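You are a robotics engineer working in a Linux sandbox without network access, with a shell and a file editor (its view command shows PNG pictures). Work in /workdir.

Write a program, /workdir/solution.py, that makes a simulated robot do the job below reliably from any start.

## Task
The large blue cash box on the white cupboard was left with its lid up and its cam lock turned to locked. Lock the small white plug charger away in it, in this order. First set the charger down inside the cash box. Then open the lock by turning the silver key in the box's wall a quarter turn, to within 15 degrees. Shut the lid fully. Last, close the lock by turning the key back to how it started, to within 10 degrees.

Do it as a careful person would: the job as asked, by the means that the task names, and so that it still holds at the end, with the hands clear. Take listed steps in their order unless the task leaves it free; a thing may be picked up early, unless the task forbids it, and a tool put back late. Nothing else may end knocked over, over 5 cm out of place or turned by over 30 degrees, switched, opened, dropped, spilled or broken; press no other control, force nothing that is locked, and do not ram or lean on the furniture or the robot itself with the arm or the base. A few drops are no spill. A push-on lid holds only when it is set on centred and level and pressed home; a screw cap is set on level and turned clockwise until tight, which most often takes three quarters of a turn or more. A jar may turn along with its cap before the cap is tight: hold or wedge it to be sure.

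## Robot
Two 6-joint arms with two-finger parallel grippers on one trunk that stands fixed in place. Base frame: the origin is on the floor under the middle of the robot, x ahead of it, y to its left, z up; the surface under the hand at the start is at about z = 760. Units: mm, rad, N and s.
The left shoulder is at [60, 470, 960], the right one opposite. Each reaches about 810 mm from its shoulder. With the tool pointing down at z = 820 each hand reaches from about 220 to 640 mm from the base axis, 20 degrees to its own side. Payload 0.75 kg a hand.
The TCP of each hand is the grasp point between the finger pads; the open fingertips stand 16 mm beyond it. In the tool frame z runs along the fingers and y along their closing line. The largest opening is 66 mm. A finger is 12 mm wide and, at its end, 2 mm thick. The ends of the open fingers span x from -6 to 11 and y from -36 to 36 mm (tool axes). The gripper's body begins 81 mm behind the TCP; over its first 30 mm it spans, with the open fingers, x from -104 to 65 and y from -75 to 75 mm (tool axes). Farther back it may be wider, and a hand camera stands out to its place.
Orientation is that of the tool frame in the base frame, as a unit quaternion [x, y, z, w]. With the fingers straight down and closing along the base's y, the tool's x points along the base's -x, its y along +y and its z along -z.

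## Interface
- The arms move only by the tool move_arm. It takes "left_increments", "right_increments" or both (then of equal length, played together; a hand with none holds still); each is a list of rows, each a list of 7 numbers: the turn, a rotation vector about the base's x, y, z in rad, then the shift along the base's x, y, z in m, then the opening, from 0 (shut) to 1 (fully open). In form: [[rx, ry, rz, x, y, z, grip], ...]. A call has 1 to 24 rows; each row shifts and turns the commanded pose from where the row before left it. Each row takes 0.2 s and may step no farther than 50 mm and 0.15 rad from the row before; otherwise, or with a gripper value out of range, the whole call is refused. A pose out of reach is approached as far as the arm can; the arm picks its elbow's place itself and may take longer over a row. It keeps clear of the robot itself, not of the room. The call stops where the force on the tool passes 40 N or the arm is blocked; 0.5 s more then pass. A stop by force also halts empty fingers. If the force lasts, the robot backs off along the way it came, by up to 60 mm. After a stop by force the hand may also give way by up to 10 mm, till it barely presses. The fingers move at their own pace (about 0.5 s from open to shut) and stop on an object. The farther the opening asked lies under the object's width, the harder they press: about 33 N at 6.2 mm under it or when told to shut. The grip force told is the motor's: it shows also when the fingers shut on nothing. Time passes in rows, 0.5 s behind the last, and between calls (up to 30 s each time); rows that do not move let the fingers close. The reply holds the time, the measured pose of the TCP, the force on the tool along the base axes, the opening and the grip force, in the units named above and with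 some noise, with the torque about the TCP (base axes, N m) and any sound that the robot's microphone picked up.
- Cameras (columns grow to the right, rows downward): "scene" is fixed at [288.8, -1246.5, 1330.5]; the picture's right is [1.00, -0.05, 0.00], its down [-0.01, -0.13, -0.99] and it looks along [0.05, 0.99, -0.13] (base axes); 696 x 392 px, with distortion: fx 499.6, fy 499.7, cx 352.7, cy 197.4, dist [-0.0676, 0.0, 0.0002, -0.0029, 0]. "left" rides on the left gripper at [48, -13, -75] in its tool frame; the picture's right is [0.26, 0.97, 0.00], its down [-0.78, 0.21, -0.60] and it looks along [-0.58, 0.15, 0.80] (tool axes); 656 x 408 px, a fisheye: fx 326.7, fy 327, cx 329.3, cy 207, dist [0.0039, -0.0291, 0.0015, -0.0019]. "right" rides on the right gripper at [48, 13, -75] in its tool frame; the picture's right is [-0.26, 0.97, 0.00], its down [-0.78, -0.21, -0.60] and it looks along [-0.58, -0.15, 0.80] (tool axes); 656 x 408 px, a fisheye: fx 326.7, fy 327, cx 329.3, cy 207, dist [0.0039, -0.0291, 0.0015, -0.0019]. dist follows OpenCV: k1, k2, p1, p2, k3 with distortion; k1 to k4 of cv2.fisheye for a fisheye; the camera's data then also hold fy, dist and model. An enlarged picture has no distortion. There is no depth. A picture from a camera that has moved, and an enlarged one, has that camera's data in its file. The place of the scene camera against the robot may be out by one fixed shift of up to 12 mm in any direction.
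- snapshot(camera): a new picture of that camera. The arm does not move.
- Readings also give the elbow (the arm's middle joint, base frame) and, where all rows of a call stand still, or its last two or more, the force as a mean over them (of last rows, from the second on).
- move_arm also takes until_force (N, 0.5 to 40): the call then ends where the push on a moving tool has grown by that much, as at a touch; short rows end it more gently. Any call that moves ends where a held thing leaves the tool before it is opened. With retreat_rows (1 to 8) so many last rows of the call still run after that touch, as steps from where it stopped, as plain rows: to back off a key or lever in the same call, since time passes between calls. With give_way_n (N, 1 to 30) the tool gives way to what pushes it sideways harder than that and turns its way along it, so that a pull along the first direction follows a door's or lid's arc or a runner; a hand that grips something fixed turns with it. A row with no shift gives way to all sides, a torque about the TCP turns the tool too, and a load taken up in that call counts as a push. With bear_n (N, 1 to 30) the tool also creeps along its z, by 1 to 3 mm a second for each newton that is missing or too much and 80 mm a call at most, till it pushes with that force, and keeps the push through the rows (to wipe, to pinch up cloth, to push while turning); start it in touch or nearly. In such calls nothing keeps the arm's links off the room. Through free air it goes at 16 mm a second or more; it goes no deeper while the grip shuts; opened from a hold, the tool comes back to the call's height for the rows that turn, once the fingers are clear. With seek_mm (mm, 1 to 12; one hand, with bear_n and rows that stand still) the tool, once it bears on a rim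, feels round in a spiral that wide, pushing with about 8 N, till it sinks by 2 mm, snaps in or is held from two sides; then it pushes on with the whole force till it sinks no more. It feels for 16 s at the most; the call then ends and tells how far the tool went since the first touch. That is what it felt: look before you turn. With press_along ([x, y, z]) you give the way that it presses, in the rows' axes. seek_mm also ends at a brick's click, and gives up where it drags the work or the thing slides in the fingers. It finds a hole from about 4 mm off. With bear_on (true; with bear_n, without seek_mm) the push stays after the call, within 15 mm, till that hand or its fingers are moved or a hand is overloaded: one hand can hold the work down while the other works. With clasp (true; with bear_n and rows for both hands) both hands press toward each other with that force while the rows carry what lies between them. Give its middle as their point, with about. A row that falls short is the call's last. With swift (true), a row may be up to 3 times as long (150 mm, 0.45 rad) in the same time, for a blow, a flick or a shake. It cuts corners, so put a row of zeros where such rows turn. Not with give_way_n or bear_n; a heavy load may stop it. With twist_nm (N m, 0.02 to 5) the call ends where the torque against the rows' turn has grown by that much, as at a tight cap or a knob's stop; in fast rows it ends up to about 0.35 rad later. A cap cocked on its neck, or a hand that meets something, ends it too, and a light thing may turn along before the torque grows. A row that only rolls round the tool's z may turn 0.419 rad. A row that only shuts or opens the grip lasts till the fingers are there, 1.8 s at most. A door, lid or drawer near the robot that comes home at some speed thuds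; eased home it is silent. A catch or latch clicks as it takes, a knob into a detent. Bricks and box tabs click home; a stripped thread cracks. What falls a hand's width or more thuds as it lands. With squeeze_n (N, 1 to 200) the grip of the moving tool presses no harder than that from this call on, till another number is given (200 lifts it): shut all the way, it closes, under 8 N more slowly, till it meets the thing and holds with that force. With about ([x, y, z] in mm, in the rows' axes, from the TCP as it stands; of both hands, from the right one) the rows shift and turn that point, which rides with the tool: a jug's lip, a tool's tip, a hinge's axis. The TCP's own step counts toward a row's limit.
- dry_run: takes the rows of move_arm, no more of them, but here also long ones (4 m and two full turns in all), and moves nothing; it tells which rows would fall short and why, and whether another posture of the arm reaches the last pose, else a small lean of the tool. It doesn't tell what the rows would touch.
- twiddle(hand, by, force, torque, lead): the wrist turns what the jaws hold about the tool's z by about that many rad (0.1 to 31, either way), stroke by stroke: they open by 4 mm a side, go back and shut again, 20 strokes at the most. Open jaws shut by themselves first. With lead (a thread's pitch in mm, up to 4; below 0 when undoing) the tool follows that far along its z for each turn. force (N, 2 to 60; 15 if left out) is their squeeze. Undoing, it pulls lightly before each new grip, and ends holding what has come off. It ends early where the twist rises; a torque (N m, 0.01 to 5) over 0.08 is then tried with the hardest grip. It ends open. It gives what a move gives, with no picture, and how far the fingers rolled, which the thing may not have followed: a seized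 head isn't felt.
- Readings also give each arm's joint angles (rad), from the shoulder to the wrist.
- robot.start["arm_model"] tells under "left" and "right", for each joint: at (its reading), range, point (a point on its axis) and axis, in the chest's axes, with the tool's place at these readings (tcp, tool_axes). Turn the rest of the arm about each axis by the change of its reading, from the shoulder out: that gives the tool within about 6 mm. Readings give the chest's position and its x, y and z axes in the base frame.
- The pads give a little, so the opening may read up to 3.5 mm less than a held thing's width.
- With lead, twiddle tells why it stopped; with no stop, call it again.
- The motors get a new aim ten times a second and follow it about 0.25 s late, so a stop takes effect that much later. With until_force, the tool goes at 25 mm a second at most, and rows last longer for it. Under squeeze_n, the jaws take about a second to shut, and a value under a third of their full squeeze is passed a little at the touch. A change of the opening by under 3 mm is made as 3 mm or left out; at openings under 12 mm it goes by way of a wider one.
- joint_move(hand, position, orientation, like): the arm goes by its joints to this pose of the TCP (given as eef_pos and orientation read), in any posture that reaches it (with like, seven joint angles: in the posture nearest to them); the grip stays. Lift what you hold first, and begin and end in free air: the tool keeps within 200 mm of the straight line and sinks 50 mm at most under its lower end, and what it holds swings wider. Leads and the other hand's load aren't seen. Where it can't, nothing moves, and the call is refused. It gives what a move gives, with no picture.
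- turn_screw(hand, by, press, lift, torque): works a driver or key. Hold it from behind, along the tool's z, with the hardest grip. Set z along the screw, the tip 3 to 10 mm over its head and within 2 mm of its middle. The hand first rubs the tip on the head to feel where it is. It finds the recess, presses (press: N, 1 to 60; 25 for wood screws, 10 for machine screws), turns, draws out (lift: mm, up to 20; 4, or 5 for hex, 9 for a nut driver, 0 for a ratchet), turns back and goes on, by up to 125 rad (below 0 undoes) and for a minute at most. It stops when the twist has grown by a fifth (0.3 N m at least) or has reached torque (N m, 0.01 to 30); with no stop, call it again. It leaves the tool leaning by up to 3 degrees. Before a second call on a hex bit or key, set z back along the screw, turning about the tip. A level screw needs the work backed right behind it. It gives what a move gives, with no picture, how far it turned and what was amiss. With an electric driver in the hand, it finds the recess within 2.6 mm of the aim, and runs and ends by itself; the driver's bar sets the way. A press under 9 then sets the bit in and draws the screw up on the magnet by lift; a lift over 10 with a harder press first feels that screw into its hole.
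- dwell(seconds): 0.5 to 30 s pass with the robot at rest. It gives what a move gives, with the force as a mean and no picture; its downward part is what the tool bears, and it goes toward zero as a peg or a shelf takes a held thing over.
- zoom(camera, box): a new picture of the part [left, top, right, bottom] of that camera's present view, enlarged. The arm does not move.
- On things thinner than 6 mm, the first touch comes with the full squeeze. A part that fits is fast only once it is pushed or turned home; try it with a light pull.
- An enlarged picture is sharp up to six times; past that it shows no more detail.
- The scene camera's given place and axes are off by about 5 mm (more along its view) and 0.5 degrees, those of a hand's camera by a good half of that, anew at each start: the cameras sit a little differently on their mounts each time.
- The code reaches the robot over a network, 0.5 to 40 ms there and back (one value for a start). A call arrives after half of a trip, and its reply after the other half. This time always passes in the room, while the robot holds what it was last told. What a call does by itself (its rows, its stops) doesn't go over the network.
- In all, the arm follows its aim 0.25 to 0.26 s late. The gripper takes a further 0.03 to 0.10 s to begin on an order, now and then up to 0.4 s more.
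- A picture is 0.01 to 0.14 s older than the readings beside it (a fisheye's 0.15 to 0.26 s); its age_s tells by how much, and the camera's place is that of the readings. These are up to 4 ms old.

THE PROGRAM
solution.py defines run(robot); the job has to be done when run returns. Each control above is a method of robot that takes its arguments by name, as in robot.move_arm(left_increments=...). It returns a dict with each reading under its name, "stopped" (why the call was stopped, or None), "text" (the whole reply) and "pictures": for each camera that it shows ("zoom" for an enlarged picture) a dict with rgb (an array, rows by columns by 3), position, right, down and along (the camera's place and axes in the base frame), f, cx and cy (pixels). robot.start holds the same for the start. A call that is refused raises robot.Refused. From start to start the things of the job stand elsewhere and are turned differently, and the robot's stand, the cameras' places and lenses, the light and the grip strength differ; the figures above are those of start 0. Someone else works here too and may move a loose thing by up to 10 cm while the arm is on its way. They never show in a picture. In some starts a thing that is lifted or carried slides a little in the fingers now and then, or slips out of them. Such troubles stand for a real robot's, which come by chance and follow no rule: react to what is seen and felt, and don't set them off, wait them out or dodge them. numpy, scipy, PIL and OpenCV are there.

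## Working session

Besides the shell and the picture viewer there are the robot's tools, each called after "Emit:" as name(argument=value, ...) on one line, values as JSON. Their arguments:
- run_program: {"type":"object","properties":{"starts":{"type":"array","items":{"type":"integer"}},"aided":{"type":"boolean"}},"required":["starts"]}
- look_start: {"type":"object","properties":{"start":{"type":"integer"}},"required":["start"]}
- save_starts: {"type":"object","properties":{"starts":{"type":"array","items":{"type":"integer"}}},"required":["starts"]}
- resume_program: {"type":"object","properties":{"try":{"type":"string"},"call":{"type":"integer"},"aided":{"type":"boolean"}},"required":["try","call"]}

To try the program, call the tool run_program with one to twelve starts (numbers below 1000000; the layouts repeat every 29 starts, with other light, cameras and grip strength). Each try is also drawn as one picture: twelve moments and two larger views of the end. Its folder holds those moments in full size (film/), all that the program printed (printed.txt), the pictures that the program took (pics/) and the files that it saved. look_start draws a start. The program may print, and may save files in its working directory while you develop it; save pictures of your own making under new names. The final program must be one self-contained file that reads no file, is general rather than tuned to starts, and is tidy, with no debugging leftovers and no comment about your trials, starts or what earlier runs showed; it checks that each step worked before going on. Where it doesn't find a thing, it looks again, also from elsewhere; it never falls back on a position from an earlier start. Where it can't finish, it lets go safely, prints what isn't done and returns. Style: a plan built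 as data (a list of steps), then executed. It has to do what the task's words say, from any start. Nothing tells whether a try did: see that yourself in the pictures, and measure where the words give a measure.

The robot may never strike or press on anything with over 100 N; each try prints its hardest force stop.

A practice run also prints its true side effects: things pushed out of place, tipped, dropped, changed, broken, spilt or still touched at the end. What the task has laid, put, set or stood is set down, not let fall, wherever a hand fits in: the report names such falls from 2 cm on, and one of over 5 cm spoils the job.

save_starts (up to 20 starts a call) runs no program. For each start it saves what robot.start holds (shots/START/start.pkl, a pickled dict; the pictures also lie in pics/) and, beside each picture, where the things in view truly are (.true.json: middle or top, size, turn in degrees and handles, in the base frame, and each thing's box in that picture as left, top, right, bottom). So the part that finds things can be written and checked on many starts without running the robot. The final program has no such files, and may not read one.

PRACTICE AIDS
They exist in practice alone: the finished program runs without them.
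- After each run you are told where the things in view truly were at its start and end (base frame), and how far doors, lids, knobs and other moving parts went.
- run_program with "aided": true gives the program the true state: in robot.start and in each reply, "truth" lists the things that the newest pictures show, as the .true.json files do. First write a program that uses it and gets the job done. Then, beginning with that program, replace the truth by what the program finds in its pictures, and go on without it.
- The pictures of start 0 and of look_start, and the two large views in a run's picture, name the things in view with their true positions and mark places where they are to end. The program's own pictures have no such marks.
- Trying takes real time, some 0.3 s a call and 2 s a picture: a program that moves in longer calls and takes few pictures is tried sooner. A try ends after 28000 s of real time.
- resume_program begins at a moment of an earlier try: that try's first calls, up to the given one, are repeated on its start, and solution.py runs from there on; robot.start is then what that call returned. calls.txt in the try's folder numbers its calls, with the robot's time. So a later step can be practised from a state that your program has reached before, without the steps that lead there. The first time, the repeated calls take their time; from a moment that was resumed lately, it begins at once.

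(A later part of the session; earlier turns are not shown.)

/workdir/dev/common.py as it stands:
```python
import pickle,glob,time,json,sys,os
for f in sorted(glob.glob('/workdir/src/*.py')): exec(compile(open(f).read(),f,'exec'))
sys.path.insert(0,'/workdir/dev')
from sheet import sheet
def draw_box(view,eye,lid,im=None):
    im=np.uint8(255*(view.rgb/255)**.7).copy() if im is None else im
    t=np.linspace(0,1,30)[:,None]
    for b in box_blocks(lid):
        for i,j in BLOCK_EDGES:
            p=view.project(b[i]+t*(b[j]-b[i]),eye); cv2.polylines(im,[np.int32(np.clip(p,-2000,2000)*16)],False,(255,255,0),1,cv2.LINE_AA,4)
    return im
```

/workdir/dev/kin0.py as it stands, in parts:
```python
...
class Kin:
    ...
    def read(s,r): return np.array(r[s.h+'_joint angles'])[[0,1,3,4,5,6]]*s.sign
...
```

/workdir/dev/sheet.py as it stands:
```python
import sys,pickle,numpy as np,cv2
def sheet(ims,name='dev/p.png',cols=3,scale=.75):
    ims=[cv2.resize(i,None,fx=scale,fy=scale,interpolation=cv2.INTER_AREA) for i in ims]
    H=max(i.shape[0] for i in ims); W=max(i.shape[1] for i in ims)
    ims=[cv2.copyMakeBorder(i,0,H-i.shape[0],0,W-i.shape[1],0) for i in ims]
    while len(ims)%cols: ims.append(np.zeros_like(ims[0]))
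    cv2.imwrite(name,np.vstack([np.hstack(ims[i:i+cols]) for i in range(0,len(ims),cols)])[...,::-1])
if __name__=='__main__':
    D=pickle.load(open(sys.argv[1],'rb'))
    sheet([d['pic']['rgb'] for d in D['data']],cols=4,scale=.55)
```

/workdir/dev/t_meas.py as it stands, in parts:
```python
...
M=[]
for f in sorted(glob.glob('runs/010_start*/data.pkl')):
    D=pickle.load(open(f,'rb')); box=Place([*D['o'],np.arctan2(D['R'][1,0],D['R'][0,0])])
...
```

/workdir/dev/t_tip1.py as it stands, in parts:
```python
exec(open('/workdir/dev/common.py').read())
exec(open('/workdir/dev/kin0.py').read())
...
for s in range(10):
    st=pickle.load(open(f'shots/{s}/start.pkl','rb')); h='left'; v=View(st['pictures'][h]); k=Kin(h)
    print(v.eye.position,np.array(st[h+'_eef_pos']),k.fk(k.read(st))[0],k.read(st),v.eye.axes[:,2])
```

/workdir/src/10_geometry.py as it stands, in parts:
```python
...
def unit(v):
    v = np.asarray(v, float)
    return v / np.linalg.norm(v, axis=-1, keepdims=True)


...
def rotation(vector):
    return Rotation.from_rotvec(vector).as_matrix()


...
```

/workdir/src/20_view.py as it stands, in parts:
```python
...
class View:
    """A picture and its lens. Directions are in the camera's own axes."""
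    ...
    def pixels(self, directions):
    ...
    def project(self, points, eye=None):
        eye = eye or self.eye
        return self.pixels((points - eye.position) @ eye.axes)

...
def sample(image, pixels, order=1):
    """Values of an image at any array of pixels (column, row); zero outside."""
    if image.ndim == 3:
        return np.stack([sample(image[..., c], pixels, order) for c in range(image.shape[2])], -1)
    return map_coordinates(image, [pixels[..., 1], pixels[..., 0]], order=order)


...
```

```bash
cd /workdir; cat > dev/t_play.py <<'E'
import pickle,numpy as np
np.set_printoptions(linewidth=200,suppress=True,precision=1)
L=pickle.load(open('runs/009_start11/log.pkl','rb'))
print(type(L),len(L))
if isinstance(L,dict): L=list(L.values())[0]
prev=None
for i,(aim,q,f,t,c,p) in enumerate(L):
    if prev is not None and i<90: print(i,'daim',np.int32(np.round((aim-prev[0])*1e3)),'dq',np.int32(np.round((q-prev[1])*1e3)),'lag',np.int32(np.round((q-aim)*1e3)),f)
    prev=aim,q
E
python3 dev/t_play.py
```

```text
<class 'list'> 113
1 daim [ -345  -422  1029  1250 -1470 -1056] dq [ -347  -400  1021  1250 -1458 -1070] lag [-2 25 -7  7 15 -9] [ 8.6 -8.9  4.2]
2 daim [  0 100 100   0   0   0] dq [ -6  74 108  15  -5 -21] lag [ -8  -1   1  22  10 -30] [ 1.5 -0.7  5.6]
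3 daim [5 5 5 5 5 5] dq [ 2  5  7 13  0 -3] lag [-11  -1   3  30   5 -38] [-0.6 -0.7  5.4]
4 daim [5 5 5 5 5 5] dq [ 5  5  4 -9  5 24] lag [-11  -1   2  16   5 -19] [-1.5  1.2  2.1]
5 daim [5 5 5 5 5 5] dq [6 5 3 9 4 0] lag [-10  -1   0  20   4 -24] [ 1.1 -0.5  5.7]
6 daim [5 5 5 5 5 5] dq [5 4 7 3 5 7] lag [-10  -2   2  18   4 -22] [-1.9  2.   2.2]
7 daim [5 5 5 5 5 5] dq [ 2  3  4  2 12  2] lag [-13  -4   1  15  11 -25] [-0.1 -1.2  4.9]
8 daim [5 5 5 5 5 5] dq [10  0 10  2 -2 18] lag [ -8  -9   6  12   4 -12] [-2.5  0.   2.5]
9 daim [5 5 5 5 5 5] dq [ 2  9  0  8  7 -2] lag [-11  -5   1  15   6 -19] [ 0.2 -0.9  4.9]
10 daim [-5 -5 -5 -5 -5 -5] dq [ 0  2  0 -5  2 -4] lag [ -6   2   6  15  13 -18] [-0.9  2.7  1. ]
11 daim [-5 -5 -5 -5 -5 -5] dq [-5  0  0  0 -3 -8] lag [ -6   7  11  20  15 -21] [-3.4  3.9 -3.1]
12 daim [-5 -5 -5 -5 -5 -5] dq [ -4   0  -3 -10  -6   1] lag [ -5  12  13  15  14 -15] [-3.3  4.7 -5.3]
13 daim [-5 -5 -5 -5 -5 -5] dq [-5  0 -7 -2 -1 -7] lag [ -5  17  11  18  18 -17] [-1.4  1.2 -5.8]
14 daim [-5 -5 -5 -5 -5 -5] dq [ -2   0  -2  -2 -16  -3] lag [ -2  22  14  21   7 -15] [ 1.7 -1.7 -6.2]
15 daim [-5 -5 -5 -5 -5 -5] dq [ -5  -4  -5 -12  -5  -4] lag [ -2  23  14  14   7 -14] [ 1.4 -1.7 -6.5]
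16 daim [-5 -5 -5 -5 -5 -5] dq [ -7  -5  -5   2  -2 -10] lag [ -4  23  14  21  10 -19] [ 1.8 -2.7 -6.3]
17 daim [-5 -5 -5 -5 -5 -5] dq [-5 -7 -2 -7 -4 -5] lag [ -4  21  17  19  11 -19] [ 0.7 -0.9 -7.6]
18 daim [-5 -5 -5 -5 -5 -5] dq [ -6  -5  -2   1  -3 -14] lag [ -5  21  20  25  13 -28] [ 1.4 -0.6 -7.5]
19 daim [-5 -5 -5 -5 -5 -5] dq [ -7  -4 -12  -8  -2  -2] lag [ -7  22  13  22  16 -25] [ 2.7 -1.6 -4.3]
20 daim [-5 -5 -5 -5 -5 -5] dq [  0  -7  -5 -16 -10  12] lag [-2 20 13 11 11 -8] [ 1.4  0.2 -8.3]
21 daim [-5 -5 -5 -5 -5 -5] dq [ -6  -7  -5  -4  -4 -12] lag [ -3  18  13  12  12 -15] [ 2.7 -3.3 -4.2]
22 daim [-5 -5 -5 -5 -5 -5] dq [-11   0  -7  -3   0  -4] lag [ -9  23  11  14  17 -14] [ 2.6  0.1 -8.3]
23 daim [-5 -5 -5 -5 -5 -5] dq [-3 -7 -6 -4 -3 -8] lag [ -7  21  10  15  19 -17] [ 2.1 -1.8 -4.9]
24 daim [5 5 5 5 5 5] dq [ 0  0  0  4 -2  3] lag [-12  16   5  14  12 -19] [ 2.1 -3.  -4.2]
25 daim [5 5 5 5 5 5] dq [ 5  0  0 -5  5 14] lag [-12  11   0   4  12 -10] [ 2.2 -2.1 -1.1]
26 daim [5 5 5 5 5 5] dq [ 3  0  6 15  2 -7] lag [-14   6   1  14   9 -22] [ 4.5 -5.8  4.4]
27 daim [5 5 5 5 5 5] dq [9 0 3 0 3 7] lag [-10   1  -1   9   7 -20] [ 1.8 -3.1  4.8]
28 daim [5 5 5 5 5 5] dq [7 0 9 6 4 9] lag [ -8  -4   3  10   6 -16] [ 0.2 -3.6  5.9]
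29 daim [5 5 5 5 5 5] dq [ 2  6  2 10  7  2] lag [-11  -3   0  15   8 -19] [-0.3 -1.   5.8]
30 daim [5 5 5 5 5 5] dq [ 1  1  8 14  5 -6] lag [-15  -7   3  24   8 -30] [-0.1 -1.   6.1]
31 daim [  4  -4  19   3 -16  11] dq [ 4  0 16 -3 -5 16] lag [-15  -4   0  18  19 -25] [-2.6 -2.1  3.9]
32 daim [ 25 -17 -57 -22  17 -81] dq [ 24   0 -40 -23   9 -68] lag [-16  14  17  16  10 -12] [ 0.1  0.4 -7.8]
33 daim [-41  14  33  16   3  80] dq [-35   0  17  16   3  70] lag [-10   0   2  17  10 -22] [ 5.8 -3.   4. ]
34 daim [ 53 -13  16  30  -1 -33] dq [ 48   0  14  17   2 -16] lag [-15  12   0   4  14  -6] [ 5.8 -8.3  3.3]
35 daim [-55  27 -41 -33  -8  39] dq [-54   7 -21 -16  -2  14] lag [-15  -7  19  21  19 -30] [-6.8 10.  -4.9]
36 daim [ 17 -13  29  14  20 -29] dq [ 13  -1   9  11  14 -16] lag [-19   5  -1  18  14 -17] [ 3.4 -3.9  3.2]
37 daim [ 10  14   4 -11   0  32] dq [ 16   0   7 -12  -3  32] lag [-13  -9   2  17  11 -18] [ 0.  -0.3  4.1]
38 daim [ 26   3 -39   3   5 -58] dq [ 25   7 -23   5   3 -56] lag [-14  -5  18  19   9 -15] [-8.6  8.2 -4. ]
39 daim [-27  10   1 -20 -33   4] dq [-25  12  -5 -14 -21  -5] lag [-12  -3  13  25  21 -24] [-6.   7.1 -1.7]
40 daim [-28 -11  28  67  53  54] dq [-19   0  18  59  32  52] lag [ -3   8   3  16   0 -26] [ 6.1 -5.2  4.2]
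41 daim [ 16  11  38 -66  15 -59] dq [  2   0  36 -54  28 -64] lag [-18  -3   1  28  13 -31] [ 1.1 -0.9  5.6]
42 daim [  8 -20 -10  20 -61  36] dq [  7   0   0  11 -49  40] lag [-19  17  11  19  25 -27] [-2.   0.2 -5.5]
43 daim [-48  18  -3  37 -16  54] dq [-32   2  -2  28 -32  66] lag [ -3   1  12  10   9 -16] [-5.4  6.7 -3.7]
44 daim [ 54 -23 -25 -36  33 -49] dq [ 42  -6 -21 -35  33 -47] lag [-15  18  15  11   9 -14] [ 1.1 -0.8 -8.5]
45 daim [-56 -38  22  27 -15 -34] dq [-49 -35   2  24  -7 -30] lag [ -8  21  -5   8  17 -10] [  7.  -10.4   2.7]
46 daim [ 27  35  -9 -52   9  26] dq [ 20   7   5 -40   4  14] lag [-16  -7   9  20  13 -22] [-4.7  4.7 -2.5]
47 daim [11 13 15  0 39 28] dq [ 12  14   4 -12  35  32] lag [-14  -7  -2   8   9 -18] [ 0.7 -0.6  5.1]
48 daim [ 14   2 -12  24 -57 -23] dq [ 15   4   2  14 -49  -6] lag [-13  -4  13  -1  17  -1] [-8.8  8.1 -2.2]
49 daim [-26  -5 -14 -11   4   4] dq [-21   2 -13  12   0 -21] lag [ -8   3  14  22  13 -26] [-4.6  7.4 -3. ]
50 daim [ 27  -3  16  24  22 -26] dq [ 18   0   4  26  19 -28] lag [-18   6   2  24  10 -27] [ 2.4 -3.7  4.9]
51 daim [-3 13  1 -3 -2 13] dq [  0   5   2 -16   2  25] lag [-15  -2   3  10  14 -15] [-1.6  2.5  2.7]
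52 daim [-13 -37  21 -20  -7 -15] dq [ -5 -14  19 -12  -9 -16] lag [ -6  21   1  18  12 -17] [  8.5 -10.6   2.6]
53 daim [  3   9 -29   8 -14   2] dq [  0   0 -18  -2 -12   7] lag [ -9  11  12   9  14 -11] [-3.3  3.4 -4.6]
54 daim [ -9  -1 -10  56  10  27] dq [-6  0 -8 67  5  7] lag [ -6  12  14  20   9 -31] [-1.1  5.6 -4.9]
55 daim [ 58  43  39 -53  29   9] dq [ 55  23  28 -54  25  23] lag [-10  -8   3  19   5 -16] [ 0.5 -0.4  5.1]
56 daim [ -49 -128 -132   -1  -27  -11] dq [ -56 -100 -123    1  -11  -18] lag [-16  20  12  22  22 -23] [ 0.6 -2.3 -5.5]
57 daim [   -5   896 -1322 -1183   579   765] dq [    8   875 -1310 -1186   546   781] lag [ -4  -2  24  18 -12  -7] [-14.8  18.9 -12.8]
58 daim [  0 100 100   0   0   0] dq [  0 103  80  -9   0   1] lag [ -4   1   4   9 -12  -6] [ 2.6 -2.6  5.8]
59 daim [5 5 5 5 5 5] dq [ 2  5 10  2  7  2] lag [ -7   1   9   6 -10  -9] [ 3.2 -4.3  7. ]
60 daim [5 5 5 5 5 5] dq [4 7 4 7 7 5] lag [-8  3  8  8 -8 -9] [-9.7 12.7 -4.3]
61 daim [5 5 5 5 5 5] dq [5 1 9 5 0 0] lag [ -8  -1  12   8 -13 -14] [ 3.3 -3.7  5.5]
62 daim [5 5 5 5 5 5] dq [ 5  2 10  5  0  9] lag [ -8  -4  17   8 -18 -10] [ 2.6 -3.8  5.9]
63 daim [5 5 5 5 5 5] dq [4 5 2 7 6 3] lag [ -9  -4  14  10 -17 -12] [ 1.1 -2.6  5.6]
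64 daim [5 5 5 5 5 5] dq [5 4 7 2 5 6] lag [ -9  -5  16   7 -17 -11] [ 2.6 -4.8  5. ]
65 daim [5 5 5 5 5 5] dq [7 9 9 5 7 7] lag [ -7  -1  20   7 -15  -9] [-9.4  9.9 -2.6]
66 daim [-5 -5 -5 -5 -5 -5] dq [ 0  0 -9  0  2  0] lag [-2  4 16 12 -8 -4] [-2.5  3.   1. ]
67 daim [-5 -5 -5 -5 -5 -5] dq [-4  0  0 -9 -2 -6] lag [-1  9 21  8 -5 -5] [-11.8  14.9  -6.1]
68 daim [-5 -5 -5 -5 -5 -5] dq [-7  0 -7 -3 -4 -8] lag [-3 14 19 10 -4 -8] [-7.2  9.7 -4.2]
69 daim [-5 -5 -5 -5 -5 -5] dq [ -8   0  -4   1  -3 -11] lag [ -6  19  20  16  -2 -14] [-7.3 10.4 -6.8]
70 daim [-5 -5 -5 -5 -5 -5] dq [-2  0 -8 -5 -9  2] lag [-3 24 17 16 -6 -7] [-7.4 10.2 -8.2]
71 daim [-5 -5 -5 -5 -5 -5] dq [-7  0 -6 -5 -2 -7] lag [-5 29 16 16 -3 -9] [-1.5  2.  -4.2]
72 daim [-5 -5 -5 -5 -5 -5] dq [-4  0 -1 -5 -7 -9] lag [ -4  34  20  16  -5 -13] [ 0.1  1.  -5.1]
73 daim [-5 -5 -5 -5 -5 -5] dq [ -7  -2 -12  -7  -3  -3] lag [ -6  37  13  14  -3 -11] [-2.1  4.4 -8.2]
74 daim [-5 -5 -5 -5 -5 -5] dq [ -5   0 -14  -4   3  -7] lag [ -6  42   4  15   5 -13] [-3.2  4.7 -6.9]
75 daim [-5 -5 -5 -5 -5 -5] dq [ -3  -7   0  -7 -19   0] lag [-4 40  9 13 -9 -8] [ 13.8 -16.7   3.5]
76 daim [-5 -5 -5 -5 -5 -5] dq [-5 -5  0 -1 -3 -9] lag [ -4  40  14  17  -7 -12] [ 12.9 -17.    3.5]
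77 daim [-5 -5 -5 -5 -5 -5] dq [-6 -2 -6 -4  0 -7] lag [ -5  43  13  18  -2 -14] [-0.4  2.5 -8.4]
78 daim [-5 -5 -5 -5 -5 -5] dq [ -1  -4  -8 -10   0   0] lag [-1 44 10 13  3 -9] [  8.7 -10.2  -0.9]
79 daim [-5 -5 -5 -5 -5 -5] dq [ -7 -10   0  -2 -18  -7] lag [ -3  39  15  16 -10 -11] [ 13.4 -19.2   5.1]
80 daim [5 5 5 5 5 5] dq [ 0 -2  0  2  2  0] lag [ -8  32  10  13 -13 -16] [ 14.5 -20.8   6.8]
81 daim [5 5 5 5 5 5] dq [ 5  0  1  7 12  9] lag [ -8  27   6  15  -6 -12] [-1.7  1.4 -2.9]
82 daim [5 5 5 5 5 5] dq [ 5  0  0 -2  7  7] lag [ -8  22   1   8  -4 -10] [ 3.7 -6.9  2.1]
83 daim [5 5 5 5 5 5] dq [ 5  0 16  2  0  7] lag [-8 17 12  5 -9 -8] [  9.4 -13.3   7.9]
84 daim [5 5 5 5 5 5] dq [5 0 4 8 5 0] lag [ -8  12  11   8  -9 -13] [  6.9 -11.2   6.2]
85 daim [5 5 5 5 5 5] dq [ 2  0  3 11  0  2] lag [-11   7   9  14 -14 -16] [ 1.9 -3.3  3.1]
86 daim [5 5 5 5 5 5] dq [5 0 5 5 9 8] lag [-11   2   9  14 -10 -13] [-5.4  6.  -0.5]
87 daim [ -2 -15  10 -19  -2  -2] dq [  0   0   5 -19   2   0] lag [ -9  17   4  15  -5 -11] [  7.4 -10.    6.1]
88 daim [ 20   9 -23  35 -12  44] dq [ 18   0 -12  33  -9  40] lag [-11   8  15  13  -2 -15] [-12.6  16.   -6.2]
89 daim [-33 -52 -26  17  13 -50] dq [-25 -17 -24  14   9 -41] lag [-3 44 17 10 -6 -6] [ 5.8 -4.4 -2.8]
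```

```bash
cd /workdir; cat > dev/t_tip2.py <<'E'
exec(open('/workdir/dev/common.py').read())
from scipy.optimize import least_squares
np.set_printoptions(linewidth=200,suppress=True,precision=2)
AX=unit(np.array([[0.256,-0.7755,-0.5772],[0.9667,0.2055,0.1527],[0,-0.597,0.8022]]).T).T; POS=np.array([48.1,-12.7,-74.85])
def mount(h):
    if h=='left': return Eye(POS,AX)
    return Eye(POS*[1,-1,1],AX*np.array([1,-1,1])[:,None]*[-1,1,1])
pics=[]
for s in range(29):
    st=pickle.load(open(f'shots/{s}/start.pkl','rb'))
    for h in('left','right'): pics.append((f'{s}{h}',h,View(st['pictures'][h]),66.))
for f in sorted(glob.glob('runs/010_start*/data.pkl')):
    for d in pickle.load(open(f,'rb'))['data']:
        if d['tag'] in('ch','key'): pics.append((f[14:16].strip('/')+d['hand'],d['hand'],View(d['pic']),66. if d['gap']>64 else d['gap']))
# outline: vertices (x, y beyond the half gap, z)
V0=np.array([[12.5,10,-5],[7,1,16],[-4,0,16],[-10,1,-5]]*2,float).reshape(2,4,3)
def pts(V,gap,h):
    out=[];tan=[]
    for i,s in enumerate((1,-1)):
        W=(V[i]+[0,gap/2,0])*[1,s*(1 if h=='left' else -1),1]; c=W.mean(0)
        for k,n in enumerate((8,5,8)):
            t=np.linspace(.12,.88,n)[:,None]; out.append(W[k]+t*(W[k+1]-W[k])); tan.append(np.tile((W[k+1]-W[k])*s*(1 if h=='left' else -1),(n,1)))
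    return np.vstack(out),unit(np.vstack(tan))
def proj(v,h,P,T,x):
    m=mount(h); e=Eye(m.position+m.axes@x[:3],m.axes@rotation(x[3:]))
    p=v.project(P,e); t=unit(v.project(P+.1*T,e)-p); return p,t[:,::-1]*[1,-1]
keys=sorted({p[0] for p in pics}); Xs={k:np.zeros(6) for k in keys}
G={}
for k,h,v,gap in pics: G[id(v)]=np.log(v.rgb.mean(2)+20)
def step(v,p,n,d=1.): g=G[id(v)]; return sample(g,p+d*n)-sample(g,p-d*n)
# orientation check + coarse
for k in keys:
    best=None; sh=np.array(list(itertools.product(np.arange(-7,7.1,1),np.arange(-7,7.1,1),np.arange(-9,9.1,3)))); S=0
    for kk,h,v,gap in pics:
        if kk!=k: continue
        P,T=pts(V0,gap,h); p,n=proj(v,h,P,T,np.zeros(6)); m=mount(h)
        pp=v.pixels(((P-m.position)@m.axes)[None]-sh[:,None]); S=S+np.clip(step(v,pp,n,2.5),-.3,.4).mean(1)
    if k==keys[0]: print(S.max(),S.min())
    Xs[k][:3]=sh[S.argmax()]
V=V0.copy()
for it,wd in enumerate((6,4,3,2,2)):
    obs=[]
    for k,h,v,gap in pics:
        P,T=pts(V,gap,h); p,n=proj(v,h,P,T,Xs[k]); off=np.arange(-wd,wd+.1,.2)
        g=v.rgb.mean(2); sp=p[:,None]+off[:,None]*n[:,None]; st=sample(g,sp+.7*n[:,None])-sample(g,sp-.7*n[:,None]); j=st.argmax(1); ok=(st.max(1)>6)&(j>0)&(j<len(off)-1)
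        obs.append((p+off[j,None]*n,n,ok))
    def res(z):
        W=V.copy(); W[:,:,:2]=z[:16].reshape(2,4,2); W[:,:,2]+=z[16]; r=[]; XX=z[17:].reshape(-1,6)
        for (k,h,v,gap),(o,n,ok) in zip(pics,obs):
            p,_=proj(v,h,*pts(W,gap,h),XX[keys.index(k)]); r.append(((p-o)*n).sum(1)*ok)
        return np.concatenate(r+[(XX/[2,2,4,.005,.005,.005]).ravel()*.7])
    z=np.r_[V[:,:,:2].ravel(),0,np.concatenate([Xs[k] for k in keys])]
    for sub in range(2):
        r=res(z); J=np.zeros((len(r),len(z)))
        for i in range(17): dz=z.copy(); dz[i]+=1e-4; J[:,i]=(res(dz)-r)/1e-4
        owner=np.r_[np.repeat([keys.index(p[0]) for p in pics],42),np.repeat(np.arange(len(keys)),6)]
        for i in range(6): dz=z.copy(); dz[17+i::6]+=1e-6; J[np.arange(len(r)),17+owner*6+i]=(res(dz)-r)/1e-6
        w=1/(1+(r/(wd/4))**2); w[-6*len(keys):]=1
        z=z-np.linalg.solve(J.T*w@J+1e-3*np.eye(len(z)),J.T*w@r)
    V[:,:,:2]=z[:16].reshape(2,4,2); V[:,:,2]+=z[16]; XX=z[17:].reshape(-1,6)
    for i,k in enumerate(keys): Xs[k]=XX[i]
    rr=res(z)[:-6*len(keys)]; print(it,np.median(np.abs(rr[rr!=0])),(rr!=0).mean(),V.reshape(-1,3).tolist()[1:3])
print(V); print(XX.mean(0),XX.std(0)[:3],XX.std(0)[3:]/DEG)
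for k in keys:
    if k[:-4].strip('r') in('0','2','9','13','17','25'): print(k,mount('left' if 'left' in k else 'right').axes@Xs[k][:3])
print([int(o[2].sum()) for o in obs[:58]])
pickle.dump(Xs,open('dev/mounts.pkl','wb'))
E
time python3 dev/t_tip2.py
```

```text
0.26500055 -1.7856112
0 2.5257918533158152 0.2028839704896043 [[6.111366550202492, 3.595978482769404, 12.549780178173004], [-6.811435332305414, 2.7514134715878535, 12.549780178173004]]
1 1.4249209655009765 0.17756539235412475 [[6.69959118646995, 2.929167212472195, 10.35097066874641], [-6.869202126130182, 1.9834058244828396, 10.35097066874641]]
2 1.1794586621799465 0.1664989939637827 [[7.59009553918668, 1.973889582511464, 8.36995798002401], [-5.828615212296805, 1.0538892167929137, 8.36995798002401]]
3 1.0987876765556308 0.13698859825620388 [[8.039806741814044, 1.7043470829261276, 6.6213338641389745], [-4.351879077868967, -0.02523089885470453, 6.6213338641389745]]
4 0.7233099437369186 0.13883299798792756 [[9.122363071908921, 0.683639707149466, 5.638029439129769], [-2.4933444003024086, -1.0093869201389354, 5.638029439129769]]
[[[ 16.95   7.56 -15.36]
  [  9.12   0.68   5.64]
  [ -2.49  -1.01   5.64]
  [  1.4    1.14 -15.36]]

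 [[ 14.97   5.82 -15.36]
  [ 10.84  -4.58   5.64]
  [ -2.73  -4.38   5.64]
  [-15.84  -2.22 -15.36]]]
[-0.71  0.    0.    0.   -0.   -0.  ] [3.74 3.24 5.41] [0.09 0.14 0.1 ]
0left [ 2.14 -2.03 -1.79]
0right [ 2.42  2.35 -4.72]
13left [  1.46   3.05 -14.16]
13right [ 0.78 -7.78  0.44]
17left [-11.28   0.73   2.25]
17right [-3.2   1.49  0.62]
25left [-2.04 -2.18  1.29]
25right [ 2.46 -7.91 -6.16]
2left [-2.24 -0.9  -1.89]
2right [-0.33  2.7  -4.83]
9left [-6.14 -2.64  7.15]
9right [-2.45 -8.1  -0.53]
[8, 6, 13, 8, 4, 7, 13, 11, 13, 1, 5, 3, 3, 4, 5, 9, 6, 3, 9, 4, 5, 6, 6, 8, 7, 9, 9, 3, 6, 7, 15, 6, 7, 7, 3, 6, 3, 10, 3, 3, 9, 8, 4, 6, 3, 8, 6, 7, 21, 4, 8, 3, 14, 4, 8, 11, 13, 10]
real	0m18.955s
user	0m14.591s
sys	0m0.990s
```

```bash
cd /workdir; sed -i 's/return p,t\[:,::-1\]\*\[1,-1\]/return p,t[:,::-1]*[-1,1]/' dev/t_tip2.py; time python3 dev/t_tip2.py
```

```text
2.2300239 -0.1980698
0 0.3274035850244357 0.8879946344735077 [[8.388221757974499, -0.3868789048998882, 16.400276684104096], [-2.2421061966027755, -0.12928292061390984, 16.400276684104096]]
1 0.1402333976279133 0.8849765258215962 [[8.429646609580107, -0.3561619247001574, 16.455140663514605], [-1.8824965986640305, -0.36270349425732573, 16.455140663514605]]
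2 0.15921190277688144 0.880449362843729 [[8.427918178733371, -0.33504722947076576, 16.443820346987614], [-1.8955940755740186, -0.3447347430309234, 16.443820346987614]]
3 0.1786593278464873 0.8791079812206573 [[8.439307862869073, -0.3344847727535177, 16.42800861453122], [-1.8827297049230305, -0.3452040370995294, 16.42800861453122]]
4 0.1810442697354719 0.8787726358148893 [[8.434846912802511, -0.33280704645564846, 16.429068579479434], [-1.884111458955743, -0.3442705606972556, 16.429068579479434]]
[[[11.89 11.78 -4.57]
  [ 8.43 -0.33 16.43]
  [-1.88 -0.34 16.43]
  [-9.46  1.8  -4.57]]

 [[12.11 11.68 -4.57]
  [ 8.79  0.25 16.43]
  [-1.64  0.11 16.43]
  [-9.24  2.21 -4.57]]]
[ 0.07 -0.   -0.    0.    0.    0.  ] [1.69 1.51 3.64] [0.08 0.08 0.2 ]
0left [ 5.85 -0.4  -2.86]
0right [ 2.83 -2.79 -3.1 ]
13left [-1.79 -1.63  1.99]
13right [-0.07  3.45 -0.22]
17left [-3.6   0.84  5.03]
17right [-0.75 -0.9  -1.4 ]
25left [ 1.82  0.51 -3.92]
25right [ 1.3   2.19 -1.62]
2left [0.77 0.35 0.69]
2right [-1.49  1.33  5.  ]
9left [ 0.77 -2.15 -2.82]
9right [1.44 0.43 0.53]
[41, 42, 42, 42, 39, 41, 42, 42, 42, 42, 41, 42, 32, 42, 35, 37, 42, 42, 42, 42, 42, 42, 42, 42, 39, 42, 41, 42, 39, 39, 42, 42, 42, 42, 42, 42, 38, 33, 42, 42, 42, 42, 42, 42, 38, 42, 42, 42, 42, 42, 40, 42, 42, 42, 42, 42, 42, 42]
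real	0m16.061s
user	0m14.198s
sys	0m0.728s
```

```bash
cd /workdir; python3 - <<'E'
import pickle,numpy as np
st=pickle.load(open('shots/0/start.pkl','rb'))
m=st['arm_model']['left']
print(m if not isinstance(m,dict) else {k:v for k,v in m.items()})
print([k for k in st])
print({(tuple(np.round(pickle.load(open(f'shots/{s}/start.pkl','rb'))['chest position'],-1))) for s in range(29)})
E
cat > dev/t_ch0.py <<'E'
exec(open('/workdir/dev/common.py').read())
ims=[]
for f in sorted(glob.glob('runs/010_start*/data.pkl')):
    for d in pickle.load(open(f,'rb'))['data']:
        t=[t for t in d['truth'] if t['name']=='plug charger']
        if t and t[0].get('box') and d['tag']=='ch':
            l,tp,r,b=t[0]['box']; c=((l+r)/2,(tp+b)/2)
            im=cv2.getRectSubPix(d['pic']['rgb'],(140,140),c); ims.append(cv2.resize(im,None,fx=1.6,fy=1.6,interpolation=cv2.INTER_CUBIC))
sheet(ims,cols=7,scale=1)
E
python3 dev/t_ch0.py
```

```text
{'at': [-0.00209, -0.33615, 0.0, 1.58354, 0.00035, 1.90101, -0.00314], 'range': [[-3.05433, 3.05433], [-1.81514, 1.22173], [0.0, 0.0], [0.03491, 3.10669], [-3.05433, 3.05433], [-1.8326, 2.19911], [-3.05433, 3.05433]], 'point': [[60.0, 470.0, -48.0], [60.0, 470.0, 0.0], [60.0, 470.0, 0.0], [17.3, 469.9, 302.9], [206.9, 470.3, 366.4], [301.7, 470.5, 398.2], [301.0, 470.5, 293.5]], 'axis': [[0.0, 0.0, -1.0], [-0.002, 1.0, 0.0], [0.0, 0.0, 0.0], [-0.002, 1.0, 0.0], [-0.9481, -0.0019, -0.3178], [-0.0019, 1.0, -0.0003], [0.0067, 0.0003, 1.0]], 'slides': [False, False, False, False, False, False, False], 'tcp': [300.4, 470.4, 198.5], 'tool_axes': [[-1.0, 0.0004, 0.0059], [0.0004, 1.0, -0.0003], [-0.0059, -0.0003, -1.0]]}
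['stopped', 'text', 'clock', 'left_eef_pos', 'left_orientation', 'left_ft_force', 'left_ft_torque', 'left_finger_gap', 'left_finger_force', 'left_joint angles', 'left_elbow', 'right_eef_pos', 'right_orientation', 'right_ft_force', 'right_ft_torque', 'right_finger_gap', 'right_finger_force', 'right_joint angles', 'right_elbow', 'chest position', 'chest axes', 'pictures', 'arm_model']
{(np.float64(0.0), np.float64(-0.0), np.float64(960.0))}Traceback (most recent call last):
  File "/workdir/dev/t_ch0.py", line 9, in <module>
    sheet(ims,cols=7,scale=1)
    ~~~~~^^^^^^^^^^^^^^^^^^^^
  File "/workdir/dev/sheet.py", line 4, in sheet
    H=max(i.shape[0] for i in ims); W=max(i.shape[1] for i in ims)
ValueError: max() iterable argument is empty
```

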